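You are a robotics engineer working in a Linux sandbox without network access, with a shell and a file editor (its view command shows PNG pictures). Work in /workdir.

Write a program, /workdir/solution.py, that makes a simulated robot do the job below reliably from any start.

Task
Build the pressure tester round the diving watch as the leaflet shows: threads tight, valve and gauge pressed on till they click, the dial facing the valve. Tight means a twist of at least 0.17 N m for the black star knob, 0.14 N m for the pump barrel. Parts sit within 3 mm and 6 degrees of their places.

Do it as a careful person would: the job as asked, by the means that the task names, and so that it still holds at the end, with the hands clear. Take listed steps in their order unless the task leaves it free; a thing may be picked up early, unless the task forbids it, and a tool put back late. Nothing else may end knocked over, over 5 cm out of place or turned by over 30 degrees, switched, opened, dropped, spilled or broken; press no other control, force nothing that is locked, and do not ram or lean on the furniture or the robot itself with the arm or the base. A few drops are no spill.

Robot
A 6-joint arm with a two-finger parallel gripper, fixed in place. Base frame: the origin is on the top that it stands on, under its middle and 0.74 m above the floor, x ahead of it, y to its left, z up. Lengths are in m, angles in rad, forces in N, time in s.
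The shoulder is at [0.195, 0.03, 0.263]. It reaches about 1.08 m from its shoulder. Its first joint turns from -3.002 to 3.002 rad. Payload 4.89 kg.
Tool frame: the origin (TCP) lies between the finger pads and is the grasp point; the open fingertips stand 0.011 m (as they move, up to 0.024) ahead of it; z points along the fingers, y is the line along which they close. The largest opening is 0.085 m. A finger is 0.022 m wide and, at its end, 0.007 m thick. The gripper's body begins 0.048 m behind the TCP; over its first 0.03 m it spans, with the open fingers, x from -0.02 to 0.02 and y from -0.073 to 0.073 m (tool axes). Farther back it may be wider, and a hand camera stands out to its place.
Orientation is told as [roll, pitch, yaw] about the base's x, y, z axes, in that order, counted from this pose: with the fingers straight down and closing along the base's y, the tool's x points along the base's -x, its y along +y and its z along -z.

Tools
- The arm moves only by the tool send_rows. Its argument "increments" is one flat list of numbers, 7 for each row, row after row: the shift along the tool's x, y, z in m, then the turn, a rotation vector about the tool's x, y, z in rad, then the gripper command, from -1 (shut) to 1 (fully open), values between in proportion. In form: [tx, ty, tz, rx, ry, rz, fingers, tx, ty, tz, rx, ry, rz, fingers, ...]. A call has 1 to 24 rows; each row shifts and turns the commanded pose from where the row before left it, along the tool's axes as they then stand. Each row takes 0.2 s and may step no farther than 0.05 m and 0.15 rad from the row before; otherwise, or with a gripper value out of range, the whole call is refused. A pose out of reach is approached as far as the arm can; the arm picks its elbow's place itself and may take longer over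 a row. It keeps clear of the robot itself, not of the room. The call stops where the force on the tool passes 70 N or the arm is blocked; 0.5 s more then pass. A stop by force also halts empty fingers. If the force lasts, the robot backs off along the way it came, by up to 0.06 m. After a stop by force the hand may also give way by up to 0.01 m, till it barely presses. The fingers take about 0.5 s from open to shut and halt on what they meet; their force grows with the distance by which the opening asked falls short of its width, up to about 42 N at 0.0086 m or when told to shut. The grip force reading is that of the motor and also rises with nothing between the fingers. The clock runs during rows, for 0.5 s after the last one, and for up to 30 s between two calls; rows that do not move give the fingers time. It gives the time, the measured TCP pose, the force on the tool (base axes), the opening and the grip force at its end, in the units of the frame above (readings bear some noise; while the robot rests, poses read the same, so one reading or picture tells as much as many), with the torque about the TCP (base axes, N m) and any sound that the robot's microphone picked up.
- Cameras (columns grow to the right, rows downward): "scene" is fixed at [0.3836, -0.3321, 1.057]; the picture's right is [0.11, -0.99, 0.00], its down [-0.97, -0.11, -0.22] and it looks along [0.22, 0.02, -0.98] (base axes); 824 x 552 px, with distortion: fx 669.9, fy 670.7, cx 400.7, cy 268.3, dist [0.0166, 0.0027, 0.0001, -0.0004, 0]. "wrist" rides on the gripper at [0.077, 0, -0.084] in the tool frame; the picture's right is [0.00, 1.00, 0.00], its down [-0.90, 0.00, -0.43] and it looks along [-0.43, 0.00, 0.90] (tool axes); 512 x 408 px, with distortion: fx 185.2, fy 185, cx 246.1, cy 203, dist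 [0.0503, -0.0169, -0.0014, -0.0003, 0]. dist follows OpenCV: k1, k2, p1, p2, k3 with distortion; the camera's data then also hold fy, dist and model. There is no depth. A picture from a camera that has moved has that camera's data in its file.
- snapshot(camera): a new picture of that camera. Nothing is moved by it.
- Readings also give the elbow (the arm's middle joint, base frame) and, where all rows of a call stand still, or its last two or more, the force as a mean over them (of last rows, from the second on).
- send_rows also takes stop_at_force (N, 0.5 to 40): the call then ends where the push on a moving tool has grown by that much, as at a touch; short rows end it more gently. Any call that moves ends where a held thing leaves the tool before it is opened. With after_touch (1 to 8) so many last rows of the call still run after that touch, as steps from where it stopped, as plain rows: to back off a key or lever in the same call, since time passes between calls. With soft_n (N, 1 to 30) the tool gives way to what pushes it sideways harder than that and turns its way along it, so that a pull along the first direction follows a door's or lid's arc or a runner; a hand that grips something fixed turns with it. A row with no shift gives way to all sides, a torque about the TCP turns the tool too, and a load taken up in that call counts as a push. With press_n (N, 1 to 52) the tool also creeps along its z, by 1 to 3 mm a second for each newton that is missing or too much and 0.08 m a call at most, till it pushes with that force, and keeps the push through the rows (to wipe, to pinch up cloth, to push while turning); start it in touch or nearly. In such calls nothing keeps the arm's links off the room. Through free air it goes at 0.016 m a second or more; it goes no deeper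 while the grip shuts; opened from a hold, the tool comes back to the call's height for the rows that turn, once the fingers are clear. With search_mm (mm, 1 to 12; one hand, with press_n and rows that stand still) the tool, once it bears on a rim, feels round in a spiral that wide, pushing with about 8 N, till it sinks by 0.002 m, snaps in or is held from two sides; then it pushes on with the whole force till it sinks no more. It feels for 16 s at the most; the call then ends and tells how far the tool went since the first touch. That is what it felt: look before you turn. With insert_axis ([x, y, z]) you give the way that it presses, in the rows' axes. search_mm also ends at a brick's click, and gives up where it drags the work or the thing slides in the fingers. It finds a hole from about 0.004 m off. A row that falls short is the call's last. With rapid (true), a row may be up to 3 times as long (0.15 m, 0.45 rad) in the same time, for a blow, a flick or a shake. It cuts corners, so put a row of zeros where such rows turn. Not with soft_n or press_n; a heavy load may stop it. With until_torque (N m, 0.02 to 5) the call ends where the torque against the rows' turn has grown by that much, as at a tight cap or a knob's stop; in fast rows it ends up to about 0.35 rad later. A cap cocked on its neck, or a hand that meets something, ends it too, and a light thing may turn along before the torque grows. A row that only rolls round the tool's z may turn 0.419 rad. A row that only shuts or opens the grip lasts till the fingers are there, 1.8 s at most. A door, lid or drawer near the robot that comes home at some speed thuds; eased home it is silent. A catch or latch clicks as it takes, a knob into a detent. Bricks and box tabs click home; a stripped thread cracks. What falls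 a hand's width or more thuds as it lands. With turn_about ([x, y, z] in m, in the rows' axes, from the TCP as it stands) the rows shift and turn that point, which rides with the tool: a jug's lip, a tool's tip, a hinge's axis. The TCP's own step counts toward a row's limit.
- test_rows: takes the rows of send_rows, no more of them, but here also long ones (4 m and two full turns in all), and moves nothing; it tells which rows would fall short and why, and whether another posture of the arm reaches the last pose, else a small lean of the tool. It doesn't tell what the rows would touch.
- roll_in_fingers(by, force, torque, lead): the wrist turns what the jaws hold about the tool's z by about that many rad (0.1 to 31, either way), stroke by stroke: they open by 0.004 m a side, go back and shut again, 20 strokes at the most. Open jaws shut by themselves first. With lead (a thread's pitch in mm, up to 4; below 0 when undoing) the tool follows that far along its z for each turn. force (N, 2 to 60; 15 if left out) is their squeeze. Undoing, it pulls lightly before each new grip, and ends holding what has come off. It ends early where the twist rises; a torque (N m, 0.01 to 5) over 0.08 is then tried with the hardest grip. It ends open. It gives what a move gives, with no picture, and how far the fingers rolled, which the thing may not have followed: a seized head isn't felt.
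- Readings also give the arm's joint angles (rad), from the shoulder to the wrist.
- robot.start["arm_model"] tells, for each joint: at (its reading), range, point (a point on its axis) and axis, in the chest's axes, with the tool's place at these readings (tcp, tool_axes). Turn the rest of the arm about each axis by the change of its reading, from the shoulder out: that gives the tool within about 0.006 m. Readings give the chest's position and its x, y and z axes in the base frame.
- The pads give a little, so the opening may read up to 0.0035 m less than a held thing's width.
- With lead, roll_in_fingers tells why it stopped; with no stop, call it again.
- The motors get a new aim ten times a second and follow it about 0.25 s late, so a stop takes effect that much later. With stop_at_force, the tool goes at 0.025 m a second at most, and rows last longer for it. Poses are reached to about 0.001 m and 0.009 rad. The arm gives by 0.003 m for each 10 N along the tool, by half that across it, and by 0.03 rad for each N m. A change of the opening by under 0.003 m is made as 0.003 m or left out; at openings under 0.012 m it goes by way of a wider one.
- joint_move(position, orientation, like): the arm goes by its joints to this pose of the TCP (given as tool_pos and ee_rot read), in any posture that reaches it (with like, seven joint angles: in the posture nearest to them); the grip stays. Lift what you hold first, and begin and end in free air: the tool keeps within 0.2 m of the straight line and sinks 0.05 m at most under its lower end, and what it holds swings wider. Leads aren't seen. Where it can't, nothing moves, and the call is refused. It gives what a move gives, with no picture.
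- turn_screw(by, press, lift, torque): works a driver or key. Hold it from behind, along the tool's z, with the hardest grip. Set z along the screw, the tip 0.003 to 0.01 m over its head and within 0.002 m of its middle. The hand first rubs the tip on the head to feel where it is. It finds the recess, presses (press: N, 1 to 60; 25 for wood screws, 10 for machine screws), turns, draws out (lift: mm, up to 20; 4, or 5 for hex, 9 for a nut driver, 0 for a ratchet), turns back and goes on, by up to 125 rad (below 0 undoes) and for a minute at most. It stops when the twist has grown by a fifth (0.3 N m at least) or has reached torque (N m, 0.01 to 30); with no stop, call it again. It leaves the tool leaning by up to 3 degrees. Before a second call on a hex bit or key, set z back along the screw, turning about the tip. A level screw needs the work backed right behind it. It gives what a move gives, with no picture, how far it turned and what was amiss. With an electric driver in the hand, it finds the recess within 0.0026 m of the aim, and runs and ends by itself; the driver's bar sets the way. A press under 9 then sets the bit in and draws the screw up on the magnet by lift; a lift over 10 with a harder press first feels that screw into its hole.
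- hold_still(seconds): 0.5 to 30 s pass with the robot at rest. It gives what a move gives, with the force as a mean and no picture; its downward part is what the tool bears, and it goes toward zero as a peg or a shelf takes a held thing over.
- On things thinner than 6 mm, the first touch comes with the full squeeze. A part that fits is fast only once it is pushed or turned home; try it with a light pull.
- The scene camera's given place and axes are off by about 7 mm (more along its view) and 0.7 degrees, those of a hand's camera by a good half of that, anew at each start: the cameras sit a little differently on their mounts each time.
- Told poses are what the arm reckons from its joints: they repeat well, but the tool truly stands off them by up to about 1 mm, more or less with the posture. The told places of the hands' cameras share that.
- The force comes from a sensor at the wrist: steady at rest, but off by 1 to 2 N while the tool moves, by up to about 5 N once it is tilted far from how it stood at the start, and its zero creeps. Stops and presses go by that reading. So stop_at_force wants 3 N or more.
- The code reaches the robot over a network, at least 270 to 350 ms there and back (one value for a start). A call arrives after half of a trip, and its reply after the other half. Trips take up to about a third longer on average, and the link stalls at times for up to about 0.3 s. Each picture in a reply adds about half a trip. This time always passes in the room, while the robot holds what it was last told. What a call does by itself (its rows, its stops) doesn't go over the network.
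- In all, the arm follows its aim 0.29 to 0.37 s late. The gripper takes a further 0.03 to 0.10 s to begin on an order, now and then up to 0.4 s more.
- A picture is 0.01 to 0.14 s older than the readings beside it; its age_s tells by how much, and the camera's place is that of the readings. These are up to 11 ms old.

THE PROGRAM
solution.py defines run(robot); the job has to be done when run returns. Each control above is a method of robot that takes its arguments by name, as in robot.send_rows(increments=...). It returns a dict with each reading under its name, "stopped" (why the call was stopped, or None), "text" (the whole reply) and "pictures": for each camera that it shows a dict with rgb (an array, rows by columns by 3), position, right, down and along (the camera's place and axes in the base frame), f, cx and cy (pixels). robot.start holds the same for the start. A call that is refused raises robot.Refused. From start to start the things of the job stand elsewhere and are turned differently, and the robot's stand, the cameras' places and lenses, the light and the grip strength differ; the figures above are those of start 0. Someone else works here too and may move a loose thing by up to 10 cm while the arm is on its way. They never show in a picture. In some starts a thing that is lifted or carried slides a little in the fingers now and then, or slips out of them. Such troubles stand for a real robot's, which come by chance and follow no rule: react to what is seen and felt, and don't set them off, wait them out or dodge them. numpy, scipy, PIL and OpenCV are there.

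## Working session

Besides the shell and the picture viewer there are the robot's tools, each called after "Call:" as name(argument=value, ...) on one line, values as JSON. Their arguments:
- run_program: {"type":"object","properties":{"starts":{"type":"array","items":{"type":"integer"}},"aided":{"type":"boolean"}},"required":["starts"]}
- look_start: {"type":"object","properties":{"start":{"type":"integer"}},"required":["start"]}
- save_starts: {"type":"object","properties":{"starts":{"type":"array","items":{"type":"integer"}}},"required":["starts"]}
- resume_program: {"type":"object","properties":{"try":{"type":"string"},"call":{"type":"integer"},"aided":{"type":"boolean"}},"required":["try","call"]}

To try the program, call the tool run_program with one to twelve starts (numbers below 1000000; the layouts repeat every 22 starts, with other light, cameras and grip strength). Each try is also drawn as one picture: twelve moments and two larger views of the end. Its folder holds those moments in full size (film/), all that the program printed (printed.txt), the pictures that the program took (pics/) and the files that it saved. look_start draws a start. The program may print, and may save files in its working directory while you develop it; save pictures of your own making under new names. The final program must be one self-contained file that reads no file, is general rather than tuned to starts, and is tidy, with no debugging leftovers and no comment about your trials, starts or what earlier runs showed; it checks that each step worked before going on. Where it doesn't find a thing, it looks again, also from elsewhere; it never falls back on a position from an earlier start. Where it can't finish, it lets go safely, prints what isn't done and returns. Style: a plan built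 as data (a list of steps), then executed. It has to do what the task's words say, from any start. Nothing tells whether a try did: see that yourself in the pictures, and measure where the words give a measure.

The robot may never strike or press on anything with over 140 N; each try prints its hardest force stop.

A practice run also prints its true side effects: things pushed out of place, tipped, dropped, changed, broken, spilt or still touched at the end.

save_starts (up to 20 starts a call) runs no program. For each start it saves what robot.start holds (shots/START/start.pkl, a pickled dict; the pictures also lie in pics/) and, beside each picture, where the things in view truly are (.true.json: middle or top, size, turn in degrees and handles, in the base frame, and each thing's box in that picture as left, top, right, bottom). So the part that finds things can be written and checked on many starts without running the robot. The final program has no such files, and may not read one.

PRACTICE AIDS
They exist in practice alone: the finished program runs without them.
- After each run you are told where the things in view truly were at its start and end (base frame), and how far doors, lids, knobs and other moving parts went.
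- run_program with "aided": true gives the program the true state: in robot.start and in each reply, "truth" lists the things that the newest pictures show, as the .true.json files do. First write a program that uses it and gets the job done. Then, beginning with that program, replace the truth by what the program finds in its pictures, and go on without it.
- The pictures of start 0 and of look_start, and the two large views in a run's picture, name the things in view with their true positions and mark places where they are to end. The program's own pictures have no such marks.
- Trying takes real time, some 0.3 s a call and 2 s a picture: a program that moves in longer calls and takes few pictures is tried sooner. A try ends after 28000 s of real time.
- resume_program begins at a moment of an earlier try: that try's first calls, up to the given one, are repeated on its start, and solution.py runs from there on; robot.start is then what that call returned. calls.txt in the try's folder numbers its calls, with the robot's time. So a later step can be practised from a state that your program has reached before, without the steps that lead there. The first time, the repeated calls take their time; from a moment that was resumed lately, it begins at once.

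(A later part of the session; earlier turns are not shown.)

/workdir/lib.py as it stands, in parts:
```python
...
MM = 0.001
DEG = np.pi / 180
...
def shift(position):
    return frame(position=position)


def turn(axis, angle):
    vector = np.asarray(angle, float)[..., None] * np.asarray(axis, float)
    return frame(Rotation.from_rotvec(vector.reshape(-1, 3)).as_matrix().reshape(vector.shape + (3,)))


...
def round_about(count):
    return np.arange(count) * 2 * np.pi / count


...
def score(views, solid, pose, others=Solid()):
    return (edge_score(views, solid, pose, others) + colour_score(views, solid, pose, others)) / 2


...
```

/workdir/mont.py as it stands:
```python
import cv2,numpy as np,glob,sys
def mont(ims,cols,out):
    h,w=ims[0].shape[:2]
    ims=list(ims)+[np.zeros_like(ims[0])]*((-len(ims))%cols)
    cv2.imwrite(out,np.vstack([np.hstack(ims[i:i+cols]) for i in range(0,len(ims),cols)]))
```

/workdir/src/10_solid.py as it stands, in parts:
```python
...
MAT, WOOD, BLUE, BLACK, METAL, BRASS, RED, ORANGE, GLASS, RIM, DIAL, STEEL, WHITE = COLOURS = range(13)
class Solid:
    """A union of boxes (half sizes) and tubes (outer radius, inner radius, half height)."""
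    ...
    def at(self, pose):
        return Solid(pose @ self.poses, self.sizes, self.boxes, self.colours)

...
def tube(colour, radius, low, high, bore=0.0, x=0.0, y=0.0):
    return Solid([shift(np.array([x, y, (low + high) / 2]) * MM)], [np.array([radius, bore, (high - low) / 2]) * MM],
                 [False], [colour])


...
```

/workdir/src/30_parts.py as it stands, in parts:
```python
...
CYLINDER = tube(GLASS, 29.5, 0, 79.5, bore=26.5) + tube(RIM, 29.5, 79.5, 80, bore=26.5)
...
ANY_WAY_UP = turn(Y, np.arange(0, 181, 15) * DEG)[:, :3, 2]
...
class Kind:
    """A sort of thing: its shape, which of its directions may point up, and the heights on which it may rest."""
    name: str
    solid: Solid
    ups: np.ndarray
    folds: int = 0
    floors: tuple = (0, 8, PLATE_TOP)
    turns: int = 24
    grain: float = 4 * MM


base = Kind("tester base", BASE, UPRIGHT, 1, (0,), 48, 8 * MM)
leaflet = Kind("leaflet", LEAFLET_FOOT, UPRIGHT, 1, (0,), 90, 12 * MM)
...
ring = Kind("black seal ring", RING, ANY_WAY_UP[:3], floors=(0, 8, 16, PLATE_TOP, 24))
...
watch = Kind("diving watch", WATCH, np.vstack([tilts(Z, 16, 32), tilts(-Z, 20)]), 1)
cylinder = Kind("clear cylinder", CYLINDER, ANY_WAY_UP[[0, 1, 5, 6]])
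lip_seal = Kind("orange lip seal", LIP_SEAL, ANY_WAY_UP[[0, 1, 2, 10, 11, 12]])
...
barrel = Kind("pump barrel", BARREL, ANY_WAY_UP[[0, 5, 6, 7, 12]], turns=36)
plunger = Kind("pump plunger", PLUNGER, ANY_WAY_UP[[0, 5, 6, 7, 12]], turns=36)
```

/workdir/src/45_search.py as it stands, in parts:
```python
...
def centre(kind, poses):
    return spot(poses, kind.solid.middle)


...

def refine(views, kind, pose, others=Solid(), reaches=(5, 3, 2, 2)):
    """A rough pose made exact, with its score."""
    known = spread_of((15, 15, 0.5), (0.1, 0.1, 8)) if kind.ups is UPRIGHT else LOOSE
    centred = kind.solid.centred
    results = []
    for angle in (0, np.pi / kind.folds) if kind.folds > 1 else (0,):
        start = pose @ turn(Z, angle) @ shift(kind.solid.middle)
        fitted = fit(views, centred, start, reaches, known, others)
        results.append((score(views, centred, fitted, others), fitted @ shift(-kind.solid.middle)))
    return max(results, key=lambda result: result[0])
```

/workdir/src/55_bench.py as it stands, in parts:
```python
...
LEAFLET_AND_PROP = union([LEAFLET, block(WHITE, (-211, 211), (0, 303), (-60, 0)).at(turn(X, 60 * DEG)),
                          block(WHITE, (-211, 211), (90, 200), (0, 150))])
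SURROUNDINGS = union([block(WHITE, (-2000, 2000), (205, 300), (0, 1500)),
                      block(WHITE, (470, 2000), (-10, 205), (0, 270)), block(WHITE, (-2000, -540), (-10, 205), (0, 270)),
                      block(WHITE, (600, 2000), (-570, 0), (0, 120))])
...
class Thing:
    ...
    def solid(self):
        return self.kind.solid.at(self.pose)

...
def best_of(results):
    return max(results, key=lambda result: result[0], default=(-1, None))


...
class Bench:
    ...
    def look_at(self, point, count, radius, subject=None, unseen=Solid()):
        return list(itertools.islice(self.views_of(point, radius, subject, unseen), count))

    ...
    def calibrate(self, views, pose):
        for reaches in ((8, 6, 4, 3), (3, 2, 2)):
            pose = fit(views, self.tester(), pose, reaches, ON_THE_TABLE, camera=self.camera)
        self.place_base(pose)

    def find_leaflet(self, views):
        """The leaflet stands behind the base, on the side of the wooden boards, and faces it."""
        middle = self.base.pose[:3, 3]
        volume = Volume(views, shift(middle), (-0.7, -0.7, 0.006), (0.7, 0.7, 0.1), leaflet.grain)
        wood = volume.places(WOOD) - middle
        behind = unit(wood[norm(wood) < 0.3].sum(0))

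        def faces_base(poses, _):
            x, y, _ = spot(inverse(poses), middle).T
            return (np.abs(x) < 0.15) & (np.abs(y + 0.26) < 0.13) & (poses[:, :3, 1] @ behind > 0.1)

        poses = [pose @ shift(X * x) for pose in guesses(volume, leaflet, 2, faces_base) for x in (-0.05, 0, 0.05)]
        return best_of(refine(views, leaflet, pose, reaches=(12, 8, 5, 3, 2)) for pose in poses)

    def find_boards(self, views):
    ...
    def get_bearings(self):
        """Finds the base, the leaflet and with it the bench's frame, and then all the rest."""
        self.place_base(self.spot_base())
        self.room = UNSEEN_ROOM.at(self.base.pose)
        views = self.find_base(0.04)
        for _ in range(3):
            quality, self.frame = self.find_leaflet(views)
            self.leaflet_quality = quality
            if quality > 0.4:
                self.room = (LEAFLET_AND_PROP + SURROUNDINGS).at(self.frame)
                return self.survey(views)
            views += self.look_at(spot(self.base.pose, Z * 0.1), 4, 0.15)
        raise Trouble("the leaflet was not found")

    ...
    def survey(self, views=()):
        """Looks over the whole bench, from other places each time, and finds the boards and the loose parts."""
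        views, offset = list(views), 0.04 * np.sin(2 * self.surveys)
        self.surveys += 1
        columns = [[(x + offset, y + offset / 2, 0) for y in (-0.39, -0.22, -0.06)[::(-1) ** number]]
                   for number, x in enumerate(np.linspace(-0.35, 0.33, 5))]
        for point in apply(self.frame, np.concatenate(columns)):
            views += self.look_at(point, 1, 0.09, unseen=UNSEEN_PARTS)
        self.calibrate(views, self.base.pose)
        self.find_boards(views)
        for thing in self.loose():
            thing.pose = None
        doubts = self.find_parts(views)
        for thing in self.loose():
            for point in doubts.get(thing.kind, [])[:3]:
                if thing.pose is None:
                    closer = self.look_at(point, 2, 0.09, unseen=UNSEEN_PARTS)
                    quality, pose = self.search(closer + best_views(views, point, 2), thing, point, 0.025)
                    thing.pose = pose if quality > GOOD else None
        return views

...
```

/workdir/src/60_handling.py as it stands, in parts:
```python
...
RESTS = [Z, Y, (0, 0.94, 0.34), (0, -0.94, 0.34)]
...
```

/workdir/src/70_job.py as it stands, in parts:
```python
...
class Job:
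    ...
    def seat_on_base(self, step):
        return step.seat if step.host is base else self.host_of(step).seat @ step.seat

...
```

```bash
cd /workdir && cat src/60_handling.py src/65_screwing.py
```

```text
# ---------------------------------------------------------------- taking, carrying and putting down

AS_GRIPPED = spread_of(0.1, 0.15)
SLID = spread_of((3, 0.5, 3), (1, 6, 1))
TOUCH = 5
RESTS = [Z, Y, (0, 0.94, 0.34), (0, -0.94, 0.34)]


def resting(kind, up):
    """The pose in which a part rests on the origin with a direction up. The ring may be let go a little higher."""
    pose = swing(np.array(up), Z) @ shift(-kind.solid.middle)
    return shift(Z * ((kind is ring) * 0.003 - kind.solid.at(pose).bounds()[0][:, 2].min())) @ pose


class Hand:
    """Handles the parts, and knows how the held one sits in the fingers."""

    def __init__(self, arm, bench):
        self.arm, self.bench = arm, bench
        self.move = self.gripped = self.in_hand = None

    def tool_for(self, pose):
        return pose @ inverse(self.in_hand)

    def fetch(self, thing, goals, is_screwed):
        """Takes a part so that it can go to one of the goals. If need be, it is first put down another way up."""
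        bench, kind = self.bench, thing.kind
        grips = [grip for grip in grips_of(kind) if grip.hold is HOLDS[kind][0] and (grip.is_square or not is_screwed)]
        for _ in range(4):
            views = bench.locate(thing)
            world = bench.world(thing)
            move = plan_move(kind, thing.pose, bench.base.pose @ goals, world, grips)
            if move:
                return self.take(thing, move, views)
            spots = bench.free_spots(thing, thing.centre)
            rests = (spot @ turn(Z, round_about(24)) @ resting(kind, up) for up in RESTS for spot in spots)
            move = next(filter(None, (plan_move(kind, thing.pose, rest, world, grips_of(kind)) for rest in rests)), None)
            if not move:
                break
            self.take(thing, move, views)
            self.put_down(move.goal)
        raise Trouble(f"no grip on the {kind.name} was found")

    def take(self, thing, move, views):
        arm, bench, kind = self.arm, self.bench, thing.kind
        arm.grip(move.opening)
        travel(arm, thing.pose @ move.on_part @ shift(-Z * APPROACH), bench.world())
        view, others = bench.snapshot(), bench.solids(thing)
        self.last_look = score([view], kind.solid, thing.pose, others)
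        if self.last_look < 0.6 * GOOD:
            raise Trouble(f"the {kind.name} has been moved")
        pose = refine(views + [view], kind, thing.pose, others, (2, 2))[1]
        thing.pose = pose if kind.folds == 1 else shift(centre(kind, pose) - thing.centre) @ thing.pose
        self.reach_for(thing.pose @ move.on_part, move, bench.world(thing))
        arm.grip(move.grip.width - move.grip.hold.squeeze * MM)
        if not -0.006 < arm.opening - move.grip.width < 0.003 or arm.grip_force < 3:
            arm.grip(move.opening)
            self.back_off(-arm.pose[:3, 2])
            raise Trouble(f"the fingers did not shut on the {kind.name} as they should")
        self.move, self.gripped = move, inverse(move.on_part)
        bench.held, thing.pose = thing, None
        arm.carry(kind.solid, self.gripped)
        arm.send(np.vstack([arm.steps_to(shift(Z * 0.012) @ arm.pose, 0.004), np.tile(np.append(0.01 * arm.pose[2, :3], (0, 0, 0)), (4, 1))]))
        arm.tare()
        self.look()

    def reach_for(self, grasp, move, world):
        """Brings the open fingers round a part. Where they end next to the ground, they feel for it."""
        arm = self.arm
        arm.line(grasp @ shift(-Z * 0.02))
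        arm.settle(grasp @ shift(-Z * 0.02))
        if arm.line(grasp @ shift(-Z * 0.003), stop_at_force=TOUCH):
            arm.line(grasp @ shift(-Z * APPROACH))
            raise Trouble("the fingers met something on their way to a part")
        advance = fingertip(move.grip.width) - fingertip(move.opening)
        is_low = room_for(hand_points(move.grip.width, True), shift(-Z * 0.0015) @ grasp, world, 0.003)[0] < 0
        if arm.line(grasp @ shift(Z * is_low * (advance + 0.003)), MM, stop_at_force=3):
            arm.line(arm.pose @ shift(-Z * (advance + 0.0005)))
        elif is_low:
            arm.line(grasp)

    def look(self):
        """A picture, from which the held part's place in the fingers is renewed."""
        solid = self.bench.held.kind.solid
        self.arm.carry()
        view, held = self.bench.snapshot(), solid.at(self.gripped)
        poses = [fit([view], held, view.tool, (2, 2), AS_GRIPPED), fit([view], held, view.tool, (6, 4, 3, 2, 2), SLID)]
        self.quality = scores = [score([view], held, pose) for pose in poses]
        has_slid = scores[1] > scores[0] + 0.04
        self.in_hand = inverse(view.tool) @ poses[int(has_slid)] @ self.gripped
        if has_slid:
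            self.gripped = self.in_hand
        self.arm.carry(solid, self.in_hand)
        view.held = self.arm.held
        return view

    def put_down(self, goal):
        arm = self.arm
        travel(arm, shift(Z * 0.03) @ self.tool_for(goal), self.bench.world())
        self.look()
        tool = self.tool_for(goal)
        arm.line(shift(Z * 0.004) @ tool)
        arm.settle(shift(Z * 0.004) @ tool)
        arm.tare()
        arm.line(shift(-Z * 0.005) @ tool, MM, stop_at_force=3)
        self.let_go()

    def put_aside(self):
        """Puts the held part down on the mat, the way up that it is held."""
        bench, arm, thing = self.bench, self.arm, self.bench.held
        self.back_off()
        rest = resting(thing.kind, (arm.pose @ self.in_hand)[2, :3])
        goals = np.concatenate([spot @ turn(Z, round_about(24)) @ rest for spot in bench.free_spots(thing, arm.pose[:3, 3])])
        self.put_down(goals[np.argmin(stance_cost(self.tool_for(goals), bench.world()))])

    def bring(self, host, seat, entry):
        """Carries the part to just above where it meets a host, and returns the tool's pose for its seat there."""
        arm, bench = self.arm, self.bench
        heights = np.arange(entry + 0.01, 0.25, 0.01)
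        above = shift(np.outer(heights, Z)) @ self.tool_for(host.pose @ seat)
        tight = room_for(arm.points(), above, bench.world(), 0.02) < 0.015
        if norm((arm.pose - above[0])[:2, 3]) > 0.005:
            travel(arm, above[np.flatnonzero(tight).max(initial=-1) + 1], bench.world())
        for height in (entry + 0.004, entry + 0.002):
            pose = bench.sight(host, self.look()) @ seat
            tool = self.tool_for(pose)
            arm.line(shift(Z * (arm.pose[2, 3] - tool[2, 3])) @ tool)
            if arm.line(shift(Z * height) @ tool, stop_at_force=2 * TOUCH):
                raise Trouble(f"the {bench.held.kind.name} met something on its way down")
        arm.settle(shift(Z * height) @ tool)
        arm.tare()
        return tool

    def forget(self):
        thing, self.bench.held = self.bench.held, None
        self.arm.carry()
        return thing

    def let_go(self):
        arm = self.arm
        if norm(arm.load) > 3:
            arm.line(arm.pose)
        self.forget().pose = arm.pose @ self.in_hand
        arm.grip(self.move.release, arm.steps_to(shift(Z * 0.008) @ arm.pose, 0.004))
        self.back_off()

    def back_off(self, way_out=Z):
        poses = shift(np.outer(np.arange(0.02, 0.16, 0.01), way_out)) @ self.arm.pose
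        room = room_for(self.arm.points(), poses, self.bench.world(), 0.02)
        self.arm.line(poses[np.argmax(room)], 0.015)

    def poise(self, poses, opening, *without):
        """Brings the empty hand straight down to just above the roomiest of some poses, and returns that one."""
        arm, world = self.arm, self.bench.world()
        gaps = room_for(hand_points(opening, True), shift(Z * 0.004) @ poses, self.bench.world(*without), 0.006)
        costs = stance_cost(poses, world) + 2 * MM / np.maximum(gaps, 1e-5)
        if costs.min() > 20:
            raise NoWay("no room for the hand")
        pose = poses[np.argmin(costs)]
        arm.grip(opening)
        ways = shift(np.outer(np.arange(0.02, 0.16, 0.01), Z)) @ pose
        travel(arm, ways[np.argmax(room_for(hand_points(opening), ways, world, 0.02))], world)
        arm.line(shift(Z * 0.02) @ pose)
        arm.settle(shift(Z * 0.02) @ pose)
        arm.tare()
        return pose
# ---------------------------------------------------------------- screwing

PITCH = 1 * MM
PLAY = 0.007


class Screwing:
    """Turns a part on its thread, stroke by stroke. The hand stands round the part, along its axis."""

    def __init__(self, hand, thing, on_part):
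        self.arm, self.bench, self.thing, self.on_part = hand.arm, hand.bench, thing, on_part
        self.width = HOLDS[thing.kind][0].width * MM

    def sweep(self):
        """How far the wrist may roll back and forth from here."""
        arm, world, angles = self.arm, self.bench.world(self.thing), np.arange(-60, 61) * 0.1
        poses = self.squared() @ turn(Z, angles)
        free = (np.abs(arm.joints[5] + angles) < 2.95) & (arm_room(joints_for(poses), world) > 0.008)
        free[free] = room_for(hand_points(self.width + PLAY, True), poses[free], world, 0.005) > 0.0015
        free[60] = True
        return angles[np.flatnonzero(~free[:60]).max(initial=-1) + 1], angles[59 + np.append(np.flatnonzero(~free[60:]), 61)[0]]

    def squared(self):
        """The pose next to the tool's own that lies on the part's axis."""
        pose = self.thing.pose @ self.on_part
        return pose @ turn(Z, heading(inverse(pose) @ self.arm.pose))

    def rolls(self, angle, pace=0.4):
        count = int(abs(angle) / pace) + 1
        return np.tile([0, 0, 0, 0, 0, angle / count], (count, 1))

    def sink(self, depth):
        self.thing.pose = shift(-Z * depth) @ self.thing.pose

    def start(self):
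        """The first stroke, with the grip in which the part came, and about its axis whatever the tool's."""
        arm, angle = self.arm, self.sweep()[1]
        axis = inverse(arm.pose) @ self.thing.pose
        if norm(to_step(inverse(arm.pose) @ self.squared())[[0, 1, 3, 4]] * (20, 20, 1, 1)) < 0.02:
            steps = self.rolls(angle)
        else:
            steps = np.tile(to_step(axis @ turn(Z, -0.14) @ inverse(axis)), (int(angle / 0.14) + 1, 1))
        arm.send(steps, until_torque=0.12)
        self.sink(angle / (2 * np.pi) * PITCH)

    def stroke(self, most, pace, torque):
        """Goes back with open fingers, shuts them and turns. Says how far, and whether the twist ended that."""
        arm = self.arm
        arm.grip(self.width + PLAY, arm.steps_to(self.squared(), SLOW))
        back, forth = self.sweep()
        angle = min(most, forth - back)
        arm.send(self.rolls(min(0, forth - angle)))
        arm.settle(self.squared(), 0.5 * MM)
        self.rest_twist, before = arm.twist, arm.joints[5]
        stopped = arm.grip(self.width - 0.009, np.vstack([(0, 0, 0.0006, 0, 0, 0), self.rolls(angle, pace)]), until_torque=torque)
        self.sink((arm.joints[5] - before) / (2 * np.pi) * PITCH)
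        return arm.joints[5] - before, stopped

    def measure(self, seat):
        """Renews the part's pose from a picture, and returns its height over its seat on the base."""
        bench, solid = self.bench, self.thing.kind.solid
        self.arm.grip(self.width + PLAY)
        view, others = bench.snapshot(), bench.solids(self.thing)
        home = bench.sight(bench.base, view) @ seat
        height = (inverse(home) @ self.thing.pose)[2, 3]
        starts = [home @ shift(Z * (height + more)) @ turn(Z, angle) for more in (0, 0.0015)
                  for angle in np.arange(4 if self.thing.kind.folds else 1) * 15 * DEG]
        poses = [fit([view], solid, pose, (3, 2, 2), spread_of((0.03, 0.03, 2), (0.02, 0.02, 8)), others) for pose in starts]
        self.quality, pose = best_of((score([view], solid, pose, others), pose) for pose in poses)
        height = (inverse(home) @ pose)[2, 3]
        self.thing.pose = bench.base.pose @ seat @ shift(Z * height)
        return height

    def run_down(self, seat, until):
        """Screws the part down till it is that much short of its seat, or till it bears."""
        height = self.measure(seat)
        for _ in range(8):
            angle, stopped = min(height - until, 0.003) / PITCH * 2 * np.pi, False
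            if angle < 2.5:
                return
            while angle > 0.5 and not stopped:
                turned, stopped = self.stroke(angle, 0.4, 0.1)
                angle -= max(turned, 0.3)
            height = self.measure(seat)
            if stopped and height < until + 0.0015:
                return
        raise Trouble(f"the {self.thing.kind.name} does not go down its thread")

    def tighten(self, torque):
        """Turns the part till the twist stays at the torque."""
        arm = self.arm
        for _ in range(14):
            self.stroke(5, 0.12, 0.7 * torque)
            room, twists = self.sweep()[1], [0]
            while room > 0.1 and (len(twists) < 3 or min(twists[-2:]) > 0.4 * torque):
                angle = np.clip((torque - twists[-1]) * 3, 0.04, 0.2) if len(twists) > 1 else 0.05
                arm.send(self.rolls(angle, 0.1))
                room -= angle
                twists.append(arm.twist - self.rest_twist)
                if np.mean(twists[-2:]) > torque:
                    return arm.grip(self.width + PLAY)
        raise Trouble(f"the {self.thing.kind.name} does not get tight")
```

```bash
cd /workdir && cat src/70_job.py exp/devhook.py exp/e4.py exp/dev.py lq lg
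```

```text
# ---------------------------------------------------------------- the job

ATTEMPTS = 5
SPINS = turn(Z, round_about(24))


@dataclass
class Step:
    """One step of the leaflet. Its place is the part's seat on its host; the other lengths are heights over that seat."""
    text: str
    action: str
    kind: Kind
    host: Kind
    place: tuple
    entry: float = 0
    stops_at: float = 0
    effort: float = 0

    @property
    def seat(self):
        return shift(np.array(self.place) * MM)


class Job:
    """Carries out steps. Each of them checks its result, and raises Trouble if that is not as it should be."""

    def __init__(self, robot):
        self.arm = Arm(robot)
        self.bench = Bench(robot, self.arm)
        self.hand = Hand(self.arm, self.bench)
        self.placed = {}

    def carry_out(self, step):
        for attempt in range(ATTEMPTS):
            try:
                if attempt:
                    self.recover(trouble, attempt)
                return getattr(self, step.action)(step)
            except Trouble as caught:
                trouble = caught
                print(f"{step.text}: {trouble}")
        raise trouble

    def recover(self, trouble, attempt):
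        """Gets back to a state from which the step can begin anew."""
        hand, bench = self.hand, self.bench
        if isinstance(trouble, Lost) and bench.held:
            hand.forget()
        hand.back_off()
        if isinstance(trouble, Moved):
            bench.find_base(0.1)
        elif bench.held and attempt % 2 == 0:
            hand.put_aside()

    def get_bearings(self, _):
        self.bench.get_bearings()

    def host_of(self, step):
        return self.bench.base if step.host is base else next(thing for thing in self.bench.built() if thing.kind is step.host)

    def seat_on_base(self, step):
        return step.seat if step.host is base else self.host_of(step).seat @ step.seat

    def part_for(self, step):
        """The part that the step has begun with, or else the nearest one of its kind."""
        key = (step.kind, step.place)
        if key not in self.placed:
            spare = [thing for thing in self.bench.parts if thing.kind is step.kind and thing not in self.placed.values()]
            self.placed[key] = min(spare, key=lambda thing: 9 if thing.pose is None else norm(thing.centre - self.bench.base.centre))
        return self.placed[key]

    def insert(self, step, is_screwed=False):
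        """Fetches the part and lowers it onto its seat till it stops. Returns the tool's pose for that seat."""
        arm, hand, thing, host = self.arm, self.hand, self.part_for(step), self.host_of(step)
        short = shift(Z * step.stops_at * MM)
        if thing is not self.bench.held:
            thing.seat = None
            hand.fetch(thing, self.seat_on_base(step) @ short @ (SPINS[:1] if step.kind.folds == 1 else SPINS), is_screwed)
            self.spin = turn(Z, heading(inverse(host.pose) @ hand.move.goal)) if step.kind.folds != 1 else np.eye(4)
        tool = hand.bring(host, step.seat @ self.spin, step.entry * MM)
        arm.line(shift(-Z * 0.003) @ tool, MM if step.entry < 30 else 0.002, stop_at_force=TOUCH)
        if step.kind is not ring and self.height_over(tool) > max(step.stops_at + 2, step.entry - 2.5) * MM:
            arm.wait(3, press_n=10, search_mm=3, insert_axis=(-arm.pose[2, :3]).tolist())
            arm.line(shift(Z * (-0.003 - self.height_over(tool))) @ arm.pose, 0.002, stop_at_force=3)
            if self.height_over(tool) > max(step.stops_at + 2, step.entry - 2.5) * MM:
                raise Trouble(f"the {step.kind.name} does not go in")
        return tool

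    def height_over(self, tool):
        return self.arm.pose[2, 3] - tool[2, 3]

    def inspect(self, step):
        """Looks at a part that has been let go. Returns how far it is aside, above and askew of its seat."""
        bench, thing = self.bench, self.part_for(step)
        kind, home = step.kind, bench.base.pose @ self.seat_on_base(step)
        views = bench.look_at(centre(kind, home), 2, 0.03, thing)
        bench.calibrate(views, bench.base.pose)
        home = bench.base.pose @ self.seat_on_base(step)
        poses = [home, thing.pose, shift(Z * 0.003) @ home]
        self.quality, thing.pose = best_of(refine(views, kind, pose, bench.solids(thing)) for pose in poses)
        local = inverse(home) @ thing.pose
        askew = norm(to_step(local)[3:]) if kind.folds == 1 else angle_between(local[:3, 2], Z)
        offset = centre(kind, local) - kind.solid.middle
        return norm(offset[:2]), offset[2], askew

    def accept(self, step):
        """Counts the part as built in, if it sits on its seat."""
        thing = self.part_for(step)
        aside, above, askew = self.inspect(step)
        if self.quality < 0.25 or aside > 0.0027 or abs(above) > 0.0025 or askew > 5 * DEG:
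            raise Trouble(f"the {step.kind.name} does not sit right")
        self.bench.build_in(thing, thing.pose)

    def press_from_above(self, thing, poses, opening, force):
        arm = self.arm
        pose = self.hand.poise(poses @ shift(-Z * fingertip(opening)), opening, thing)
        arm.line(shift(Z * 0.004) @ pose, stop_at_force=TOUCH)
        arm.line(shift(-Z * 0.012) @ pose, MM, stop_at_force=TOUCH)
        arm.wait(6, press_n=force)
        self.hand.back_off()

    # ------------------------------------------------------------ the actions

    def lay_ring(self, step):
        """Lets the ring go just over the boss, and presses it down round that where it hangs."""
        bench, thing = self.bench, self.part_for(step)
        self.insert(step)
        self.hand.let_go()
        for _ in range(3):
            aside, above, askew = self.inspect(step)
            if self.quality < 0.25 or aside > 0.004:
                break
            if above < 0.0015 and askew < 3 * DEG:
                break
            poses = bench.base.pose @ step.seat @ turn(Z, np.arange(6) * 60 * DEG) @ shift(Z * 0.01) @ DOWN
            slopes = np.abs(poses[:, :3, 1] @ thing.pose[:3, 2])
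            self.press_from_above(thing, poses[slopes > 0.95 * slopes.max()], 0.053, 14)
        if self.quality < 0.25 or aside > 0.004 or above > 0.006:
            raise Trouble("the ring does not lie round the boss")
        bench.build_in(thing, bench.base.pose @ step.seat)

    def set_on(self, step):
        tool = self.insert(step)
        if step.effort:
            self.arm.push(step.effort)
        if self.height_over(tool) > 0.004:
            raise Trouble(f"the {step.kind.name} does not go home")
        self.hand.let_go()
        if step.kind is cylinder:
            self.inspect(step)
            return self.bench.build_in(self.part_for(step), self.bench.base.pose @ step.seat)
        self.accept(step)

    def press_on(self, step):
        """Pushes the part on, harder and harder, till it clicks: first as it is held, then with the fingertips."""
        arm, thing, clicks = self.arm, self.part_for(step), self.arm.clicks
        tool = self.insert(step)
        for force in (12, 20, 28, 36, 44, 50):
            if arm.clicks == clicks:
                arm.push(force)
        self.hand.let_go()
        for force in (40, 52):
            if arm.clicks == clicks:
                self.inspect(step)
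                top = step.kind.solid.bounds()[1][:, 2].max()
                self.press_from_above(thing, shift(spot(thing.pose, Z * top)) @ SPINS @ DOWN, 0, force)
        self.accept(step)
        if arm.clicks == clicks:
            print("no click")

    def screw_on(self, step):
        """Sets the part on its thread and runs it down till it is nearly home."""
        hand, bench, thing = self.hand, self.bench, self.part_for(step)
        if thing.seat is None:
            tool = self.insert(step, is_screwed=True)
            self.on_part = hand.move.on_part
            hand.forget().pose = shift(Z * self.height_over(tool)) @ tool @ hand.in_hand
            screwing = Screwing(hand, thing, self.on_part)
            screwing.start()
        else:
            screwing = self.take_hold(thing)
        screwing.run_down(step.seat, 0.0008)
        bench.build_in(thing, thing.pose)
        hand.back_off()

    def take_hold(self, thing):
        """Brings the open fingers round a part that is on its thread."""
        grip = min((grip for grip in grips_of(thing.kind) if grip.is_square), key=lambda grip: grip.cost + abs(grip.pose[2, 3]))
        pose = self.hand.poise(thing.pose @ SPINS @ grip.pose, grip.width + PLAY, thing)
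        self.bench.sight(self.bench.base, self.bench.snapshot())
        screwing = Screwing(self.hand, thing, grip.pose)
        if self.arm.line(screwing.squared(), stop_at_force=TOUCH):
            raise Trouble(f"the fingers met something on their way to the {thing.kind.name}")
        return screwing

    def tighten(self, step):
        thing = self.part_for(step)
        screwing = self.take_hold(thing)
        screwing.tighten(step.effort)
        height = screwing.measure(step.seat)
        self.bench.build_in(thing, thing.pose)
        self.hand.back_off()
        if abs(height) > 0.003:
            raise Trouble(f"the {step.kind.name} is tight short of its seat")

    def check_lid(self, step):
        self.accept(step)

    def stand_clear(self):
        """Puts down what is still held, and lifts the hand away."""
        if self.bench.held:
            self.hand.put_aside()
        self.hand.back_off()
        self.arm.open_wide(self.bench.world())
        self.arm.line(shift(Z * max(0.01, min(0.08, 0.33 - self.arm.pose[2, 3]))) @ self.arm.pose, CARRY)


KNOB_PLACES = [(ROD_CIRCLE * np.cos(angle), ROD_CIRCLE * np.sin(angle), 122) for angle in ROD_ANGLES]
PLAN = [
    Step("find the tester and its parts", "get_bearings", base, base, (0, 0, 0)),
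    Step("lay the black ring round the boss", "lay_ring", ring, base, (0, 0, PLATE_TOP), entry=14, stops_at=10),
    Step("set the stand into the boss", "set_on", stand, base, (0, 0, 24.5), entry=9),
    Step("lay the watch on the stand", "set_on", watch, base, (0, 0, 60.3), entry=3),
    Step("set the cylinder on the black ring", "set_on", cylinder, base, (0, 0, 27), entry=6, effort=12),
    Step("set the lip seal into the cylinder", "set_on", lip_seal, base, (0, 0, 101.2), entry=6),
    Step("lower the lid over the rods", "set_on", lid, base, (0, 0, 113), entry=20, effort=12),
    *[Step(f"run knob {number} down its rod", "screw_on", knob, base, place, entry=11, stops_at=5)
      for number, place in enumerate(KNOB_PLACES, 1)],
    *[Step(f"tighten knob {number}", "tighten", knob, base, KNOB_PLACES[number - 1], effort=torque)
      for number, torque in ((3, 0.2), (2, 0.25), (1, 0.25), (3, 0.25), (2, 0.24))],
    Step("check that the lid is level", "check_lid", lid, base, (0, 0, 113)),
    Step("press the valve on", "press_on", valve, lid, (0, VALVE_Y, 12), entry=7.5, stops_at=3),
    Step("press the gauge on, its dial facing the valve", "press_on", gauge, lid, (0, 0, 25), entry=9, stops_at=3),
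    Step("screw the pump barrel onto its stud", "screw_on", barrel, base, (STUD_X, 0, 25.4), entry=8, stops_at=5),
    Step("tighten the pump barrel", "tighten", barrel, base, (STUD_X, 0, 25.4), effort=0.21),
    Step("slide the plunger into the barrel", "set_on", plunger, barrel, (0, 0, 24), entry=68, effort=15),
]


def run(robot):
    job, left = Job(robot), list(PLAN)
    try:
        while left:
            job.carry_out(left[0])
            left.pop(0)
    except Trouble:
        print("Not done:", "; ".join(step.text for step in left))
    try:
        job.stand_clear()
    except Trouble as trouble:
        print("The hand could not be lifted clear:", trouble)
import os, pickle, time, sys, io
np.set_printoptions(precision=2, suppress=True, linewidth=220)
LOG = open('log.txt', 'w')
START = int(os.getcwd().split('start')[-1]) if 'start' in os.getcwd() else -1
def log(*a): print(*a, file=LOG, flush=True)
_print = print
def print(*a, **k):
    _print(*a, **k)
    if 'file' not in k: _print('PRINT', *a, file=LOG, flush=True)
def mm(v): return np.round(np.array(v) / MM, 1)
def st(p):
    s = to_step(p); return f'{mm(s[:3])} {np.round(s[3:] / DEG, 1)}'
def short(kind): return kind.name.split()[-1]

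class Spy:
    """logs every call"""
    def __init__(self, robot):
        self._r, self.start, self.Refused, self.n, self.truth, self.shots, self.job = robot, robot.start, robot.Refused, 0, {}, [], None
        self.see(robot.start); self.last = {a: b for a, b in robot.start.items() if a not in ('pictures', 'text')}
    def see(self, r):
        T = r.get('truth') or []
        for name in {t['name'] for t in T}:
            x = [t for t in T if t['name'] == name]
            held = self.job and self.job.bench.held and self.job.bench.held.kind.name == name
            if name in self.truth and name != 'black star knob' and len(x) == 1 and name in KINDS and not held:
                d = norm(np.subtract(x[0]['centre'], self.truth[name][0]['centre']))
                if d > 0.006: log('  SHIFTED', name, round(d / MM), 'tilt', self.truth[name][0]['tilt'], '->', x[0]['tilt'], 'z', x[0]['centre'][2])
            old = [o for o in self.truth.get(name, []) if name == 'black star knob' and len(x) < 3 and all(norm(np.subtract(o['centre'], t['centre'])) > 0.01 for t in x)]
            self.truth[name] = (x + old)[:3]
    def __getattr__(self, name):
        f = getattr(self._r, name)
        def call(**k):
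            r = f(**k); self.n += 1; self.see(r)
            o = {a: b for a, b in k.items() if a not in ('increments', 'insert_axis')}
            rows = len(k.get('increments', [])) // 7
            if name == 'snapshot':
                self.shots.append(dict(n=self.n, cam=k['camera'], pic={a: b for a, b in r['pictures'][k['camera']].items() if a != 'rgb'}, truth=r.get('truth'), opening=self.last['opening']))
                log(self.n, 'snap', len(self.shots) - 1)
            elif name != 'test_rows':
                self.last = {a: b for a, b in r.items() if a not in ('pictures', 'text')}
                known = ('text','pictures','clock','tool_pos','ee_rot','wrist_force','torque','opening','gripper_force','joint angles','elbow','chest position','chest axes','truth','stopped','mean force',"joints allow a turn about the tool's z of")
                log(self.n, name[:4], rows, o or '', f"t{r['clock']:.0f}", mm(r['tool_pos']), 'F', np.array(r['wrist_force']), 'T', r['torque'], 'o', mm(r['opening']), r['gripper_force'], (r['stopped'] or '')[:45], {a: b for a, b in r.items() if a not in known and not a.startswith('stopped')} or '')
            return r
        return call

KINDS = {k.name: k for k in (ring, stand, watch, cylinder, lip_seal, lid, knob, valve, gauge, barrel, plunger, base, leaflet, seal_board, pump_board, knob_board, gear_board)}
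class Saver(pickle.Pickler):
    def persistent_id(self, o):
        if isinstance(o, type) and globals().get(o.__name__) is o: return ('cls', o.__name__)
        if isinstance(o, Kind): return ('kind', o.name)
        if isinstance(o, Spy): return ('robot',)
        if isinstance(o, Hold): return next(('hold', k.name, h.index(o)) for k, h in HOLDS.items() if o in h)
def load_job(path, robot):
    class Loader(pickle.Unpickler):
        def persistent_load(self, p):
            return globals()[p[1]] if p[0] == 'cls' else KINDS[p[1]] if p[0] == 'kind' else robot if p[0] == 'robot' else HOLDS[KINDS[p[1]]][p[2]]
    return Loader(open(path, 'rb')).load()
def save_job(job, number):
    job.arm.reply = {a: b for a, b in job.arm.reply.items() if a != 'pictures'}
    Saver(open(f'job_{number}.pkl', 'wb')).dump((job.arm.robot.n, job))
    pickle.dump(job.arm.robot.shots, open('shots.pkl', 'wb'))

def nearest_truth(robot, thing):
    return min(robot.truth.get(thing.kind.name, [None]), key=lambda t: t and norm(thing.centre - t['centre']))
def err(robot, thing):
    t = thing.pose is not None and nearest_truth(robot, thing)
    return f"err {mm(thing.centre - t['centre'])} tilt {angle_between(thing.pose[:3, 2], Z) / DEG:.1f} true {t['tilt']}" if t else ''
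def traced(cls, name, after):
    f = getattr(cls, name)
    def g(self, *a, **k):
        log('>', name); r = f(self, *a, **k); after(self, r, *a); return r
    setattr(cls, name, g)
def _surveyed(s, r, *a):
    o = ''
    for p in s.loose():
        t = p.pose is not None and nearest_truth(s.robot, p)
        o += f" {short(p.kind)}:" + ('MISSING' if p.pose is None else f"{getattr(p, 'quality', 0) * 100:.0f}" + (f"/{norm(p.centre - t['centre']) / MM:.0f}" if t else ''))
    log('SURVEY leaflet', round(s.leaflet_quality, 2), 'boards', [round(float(b.quality), 2) for b in s.boards], 'mount', st(s.camera.error), o)
traced(Bench, 'survey', _surveyed)
traced(Bench, 'locate', lambda s, r, t: log('located', short(t.kind), round(t.quality, 2), mm(t.centre), err(s.robot, t)))
traced(Hand, 'look', lambda s, r: log('in hand', st(s.in_hand @ s.move.on_part), np.round(s.quality, 2)))
traced(Hand, 'reach_for', lambda s, r, g, *a: log('reached', round(s.last_look, 2), st(inverse(g) @ s.arm.pose)))
traced(Bench, 'sight', lambda s, r, h, v: log('host seen', round(s.sight_quality, 2), st(inverse(h.pose) @ r), mm(s.base.pose[:2, 3]), round(heading(s.base.pose) / DEG, 1)))
traced(Job, 'insert', lambda s, r, *a: log('inserted', mm(s.height_over(r)), s.arm.load))
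traced(Arm, 'push', lambda s, r, f: log('pushed', f, mm(s.pose[:3, 3]), s.load, s.clicks))
traced(Job, 'inspect', lambda s, r, p: log('inspected', round(s.quality, 2), mm(r[:2]), round(r[2] / DEG, 1), err(s.arm.robot, s.part_for(p))))
traced(Screwing, 'measure', lambda s, r, *a: log('height', mm(r), round(s.quality, 2), err(s.arm.robot, s.thing)))
traced(Screwing, 'stroke', lambda s, r, *a: log('stroke', round(r[0], 1), r[1]))
traced(Screwing, 'tighten', lambda s, r, *a: log('tightened'))
_plan = plan_move
def plan_move(kind, pose, goals, world, grips):
    t = time.process_time(); m = _plan(kind, pose, goals, world, grips)
    log('plan', round(time.process_time() - t, 1), m and f"lean {m.grip.lean / DEG:.0f} hold {HOLDS[kind].index(m.grip.hold)} at {mm(m.grip.pose[:3, 3])} cost {m.grip.cost:.2f} open {mm(m.opening)} {mm(m.release)} tilts {[round(angle_between((p @ m.on_part)[:3, 2], -Z) / DEG) for p in (pose, m.goal)]}")
    return m

RESUME, choose = None, lambda plan: plan
def run(robot):
    robot = Spy(robot); plan, first = choose(list(PLAN)), 0
    if RESUME:
        first = RESUME[1]; robot.n, job = load_job(f'/workdir/runs/{RESUME[0]}/job_{first}.pkl', robot); job.arm.note(robot.start)
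    else:
        job = Job(robot)
    robot.job = job
    try:
        for number, step in list(enumerate(plan))[first:]:
            save_job(job, number); log('=====', number, step.text, 'call', robot.n, 't', robot.last['clock'])
            job.carry_out(step)
        log('===== END', robot.last['clock'])
    except Exception:
        import traceback; log(traceback.format_exc()[-1500:])
    finally:
        save_job(job, 99)
    job.stand_clear()
from dataclasses import replace
def choose(plan):
    if START % 2 == 0: return plan
    return [plan[0], replace(plan[4], place=(0, 0, 22)), replace(plan[6], place=(0, 0, 102))] + plan[-5:]
import sys; sys.path.insert(0,'/workdir')
from lib import *
import pickle,time,glob
from mont import mont
np.set_printoptions(precision=3,suppress=True,linewidth=200)
def load(path):
    d=pickle.load(open(path,'rb')); cam=Camera(); sc=Camera()
    for l in d['log']:
        l['view']=View(l['pic'],cam,l['pose'],l['opening']) if l['cam']=='wrist' else View(l['pic'],sc)
    d['cam']=cam; d['scene']=sc; d['T']={t['name']:t for t in d['start']['truth']}
    return d
def base_truth(d):
    t=d['T']['tester base']; return shift(np.array(t['centre'])*[1,1,0])@turn(Z,t['yaw']*DEG)@shift([-0.0303,0.0024,0])
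def bgr(view): return np.clip(view.image[...,::-1]*(165/WHITE_LEVEL),0,255).astype(np.uint8)
def overlay(view,items,centre=None,half=None,size=400,reach=2):
    if centre is None:
        s,p=items[0]; lo,hi=s.at(p).bounds(); centre=(lo.min(0)+hi.max(0))/2; half=half or norm(hi.max(0)-lo.min(0))*0.6
    c,dep=view.project(centre); k=size/(2*half*view.focal/dep)
    M=np.array([[k,0,size/2-k*c[0]],[0,k,size/2-k*c[1]]])
    im=cv2.warpAffine(bgr(view),M,(size,size),flags=cv2.INTER_CUBIC)
    for s,p in items:
        m=match_edges(view,s,p,reach)
        if m is None: continue
        px=view.project(apply(p,m.points))[0]*k+M[:,2]
        for q,w,o in zip(px,m.weights,m.offsets):
            cv2.circle(im,(int(round(q[0]*8)),int(round(q[1]*8))),8,(0,255,0) if w>0.1 and abs(o)<0.7 else (255,0,255),-1,cv2.LINE_AA,3)
    return im

def calibrated(s,run='009'):
    import os
    d=load(f'runs/{run}_start{s}/data.pkl'); f=f'runs/{run}_start{s}/cal.pkl'
    if os.path.exists(f): d['cam'].error,d['scene'].error,d['base']=pickle.load(open(f,'rb'))
    else:
        V=[l['view'] for l in d['log'] if l['cam']=='wrist']; K=spread_of((5,5,0.3),(0.05,0.05,2))
        B=fit(V[:6],BASE,base_truth(d),(10,8,6,4,3),known=K,camera=d['cam']); d['base']=fit(V,BASE,B,(3,2,2),known=K,camera=d['cam'])
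        pickle.dump((d['cam'].error,d['scene'].error,d['base']),open(f,'wb'))
    d['V']=[l['view'] for l in d['log'] if l['cam']=='wrist']
    return d
SOL={'black seal ring':RING,'watch stand':STAND,'diving watch':WATCH,'clear cylinder':CYLINDER,'orange lip seal':LIP_SEAL,'chamber lid':LID,'pump plunger':PLUNGER,'black star knob':KNOB,'pressure gauge':GAUGE,'red bleed valve':VALVE,'pump barrel':BARREL}
def middle(s):
    p=s.skin(0.002); return (p.min(0)+p.max(0))/2

KINDS = {k.name: k for k in (ring, stand, watch, cylinder, lip_seal, lid, knob, valve, gauge, barrel, plunger, base, leaflet, seal_board, pump_board, knob_board, gear_board)}
def mm(v): return np.round(np.array(v) / MM, 1)
def st(p):
    s = to_step(p); return f'{mm(s[:3])} {np.round(s[3:] / DEG, 1)}'
def state(run,tag):
    d=pickle.load(open(glob.glob(f'runs/{run}*')[0]+f'/state_{tag}.pkl','rb'))
    bench = Bench.__new__(Bench); bench.camera = Camera()
    bench.camera.error, bench.camera.mat, bench.fixtures = d['error'], d['mat'], Solid(*d['fixtures'])
    bench.leaflet=d.get('leaflet'); bench.things = [Thing(KINDS[n], p, s) for n, p, s in d['things']]; bench.base = next(t for t in bench.things if t.kind is base)
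    return bench
def shots(run,bench):
    S=pickle.load(open(glob.glob(f'runs/{run}*')[0]+'/shots.pkl','rb')); V=[]
    for s in S:
        v=View(s['pic'],bench.camera,opening=s['last']['opening']); v.tool=v.told@inverse(CAMERA_MOUNT); v.n=s['n']; v.truth=s['reply'].get('truth'); V.append(v)
    return V
def get(bench,kind): return next(t for t in bench.things if t.kind is kind)

import lib, os
class Spy:
    pass
def job_of(run, number):
    class Loader(pickle.Unpickler):
        def persistent_load(self, p):
            return getattr(lib, p[1]) if p[0] == 'cls' else KINDS[p[1]] if p[0] == 'kind' else None if p[0] == 'robot' else HOLDS[KINDS[p[1]]][p[2]]
    return Loader(open(f'runs/{run}/job_{number}.pkl', 'rb')).load()[1]
def views(run, camera, first=0, last=None):
    S = pickle.load(open(f'runs/{run}/shots.pkl', 'rb'))
    files = sorted((f for f in glob.glob(f'runs/{run}/pics/*.png') if not os.path.basename(f).startswith('000_')), key=lambda f: int(os.path.basename(f).split('_')[0]))[-len(S):]
    V = []
    for i, (s, f) in list(enumerate(zip(S, files)))[first:last]:
        if s['cam'] != 'wrist': continue
        v = View(dict(s['pic'], rgb=cv2.imread(f)[..., ::-1]), camera, opening=s['opening']); v.tool = v.told @ inverse(CAMERA_MOUNT); v.n = s['n']; v.i = i; v.truth = s['truth']; V.append(v)
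    return V
def truths(V):
    TT = {}
    for v in V:
        for n in KINDS:
            x = [t for t in v.truth or [] if t['name'] == n]
            if x and len(x) >= len(TT.get(n, [])): TT[n] = x
    return TT
#!/bin/bash
# very compact log: no moves at all
grep -vE '^[0-9]+ (snap|send)|^> |^stroke|^host seen' runs/$1/log.txt | cut -c1-${2:-200}
#!/bin/bash
# compact log: drops plain moves
grep -vE '^[0-9]+ snap|^> |^[0-9]+ send [0-9]+  t.* o [0-9.]+ [0-9.]+  $' runs/$1/log.txt | cut -c1-${2:-200}
```

```bash
cd /workdir && python3 - <<'EOF'
import re
def sub(path, old, new, count=1):
    s = open(path).read()
    assert old in s, (path, old)
    open(path, 'w').write(s.replace(old, new, count))
sub('src/30_parts.py', '''    grain: float = 4 * MM

''', '''    grain: float = 4 * MM
    faintness: float = 0

''')
sub('src/30_parts.py', '''cylinder = Kind("clear cylinder", CYLINDER, ANY_WAY_UP[[0, 1, 5, 6]])''', '''laid_ring = Kind("black seal ring with its mirror image in the boss", tube(BLACK, 30, 1.5, 3.5), ring.ups)
cylinder = Kind("clear cylinder", CYLINDER, ANY_WAY_UP[[0, 1, 5, 6]], faintness=0.1)''')
sub('src/30_parts.py', '''PLUNGER, ANY_WAY_UP[[0, 5, 6, 7, 12]], turns=36)''', '''PLUNGER, ANY_WAY_UP[[0, 5, 6, 7, 12]], turns=36, faintness=0.06)''')
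sub('src/45_search.py', '''def refine(views, kind, pose, others=Solid(), reaches=(5, 3, 2, 2)):''', '''def refine(views, kind, pose, others=Solid(), reaches=None):''')
sub('src/45_search.py', '''    centred = kind.solid.centred
    results = []''', '''    centred = kind.solid.centred
    reaches = reaches or (10, 7) * (kind is cylinder) + (5, 3, 2, 2)
    results = []''')
sub('src/45_search.py', '''results.append((score(views, centred, fitted, others), fitted''', '''results.append((score(views, centred, fitted, others) + kind.faintness, fitted''')
sub('src/60_handling.py', '''RESTS = [Z, Y, (0, 0.94, 0.34), (0, -0.94, 0.34)]

''', '''

def ways_to_rest(kind):
    """The directions that may point up when a part is put down: it stands, lies, or is about to lie."""
    side = Y if kind.folds == 1 else X
    return [np.cos(angle) * Z + np.sin(angle) * side for angle in np.array([0, 90, -90, 70, -70]) * DEG]

''')
sub('src/60_handling.py', 'for up in RESTS for', 'for up in ways_to_rest(kind) for')
sub('src/55_bench.py', '''        """The leaflet stands behind the base, on the side of the wooden boards, and faces it."""''', '''        """Says whether the leaflet is found. It stands behind the base, on the side of the wooden boards, and faces it."""''')
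sub('src/55_bench.py', '''        return best_of(refine(views, leaflet, pose, reaches=(12, 8, 5, 3, 2)) for pose in poses)
''', '''        quality, pose = best_of(refine(views, leaflet, pose, reaches=(12, 8, 5, 3, 2)) for pose in poses)
        self.leaflet_quality = quality
        if quality > 0.4:
            self.frame, self.room = pose, (LEAFLET_AND_PROP + SURROUNDINGS).at(pose)
        return quality > 0.4
''')
sub('src/55_bench.py', '''            quality, self.frame = self.find_leaflet(views)
            self.leaflet_quality = quality
            if quality > 0.4:
                self.room = (LEAFLET_AND_PROP + SURROUNDINGS).at(self.frame)
                return self.survey(views)
''', '''            if self.find_leaflet(views):
                return self.survey(views)
''')
sub('src/55_bench.py', '''        self.calibrate(views, self.base.pose)
        self.find_boards(views)''', '''        self.calibrate(views, self.base.pose)
        self.find_leaflet(views)
        self.find_boards(views)''')
sub('src/70_job.py', '''        kind, home = step.kind, bench.base.pose @ self.seat_on_base(step)
        views = bench.look_at(centre(kind, home), 2, 0.03, thing)''', '''        kind, home = laid_ring if step.kind is ring else step.kind, bench.base.pose @ self.seat_on_base(step)
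        views = bench.look_at(centre(kind, home), 3, 0.03, thing)''')
sub('src/70_job.py', 'turn(Z, np.arange(6) * 60 * DEG) @ shift(Z * 0.01)', 'turn(Z, round_about(6) + 30 * DEG) @ shift(Z * 0.01)')
sub('src/70_job.py', 'entry=14, stops_at=10)', 'entry=16, stops_at=14)')
EOF
python3 build.py exp/devhook.py exp/e4.py && cat build.py
```

```text
import glob,sys
src='\n\n'.join(open(f).read().rstrip('\n')+'\n' for f in sorted(glob.glob('/workdir/src/*.py')))
open('/workdir/lib.py','w').write(src)
open('/workdir/solution.py','w').write(src+''.join('\n\n'+open(f).read() for f in sys.argv[1:]))
```

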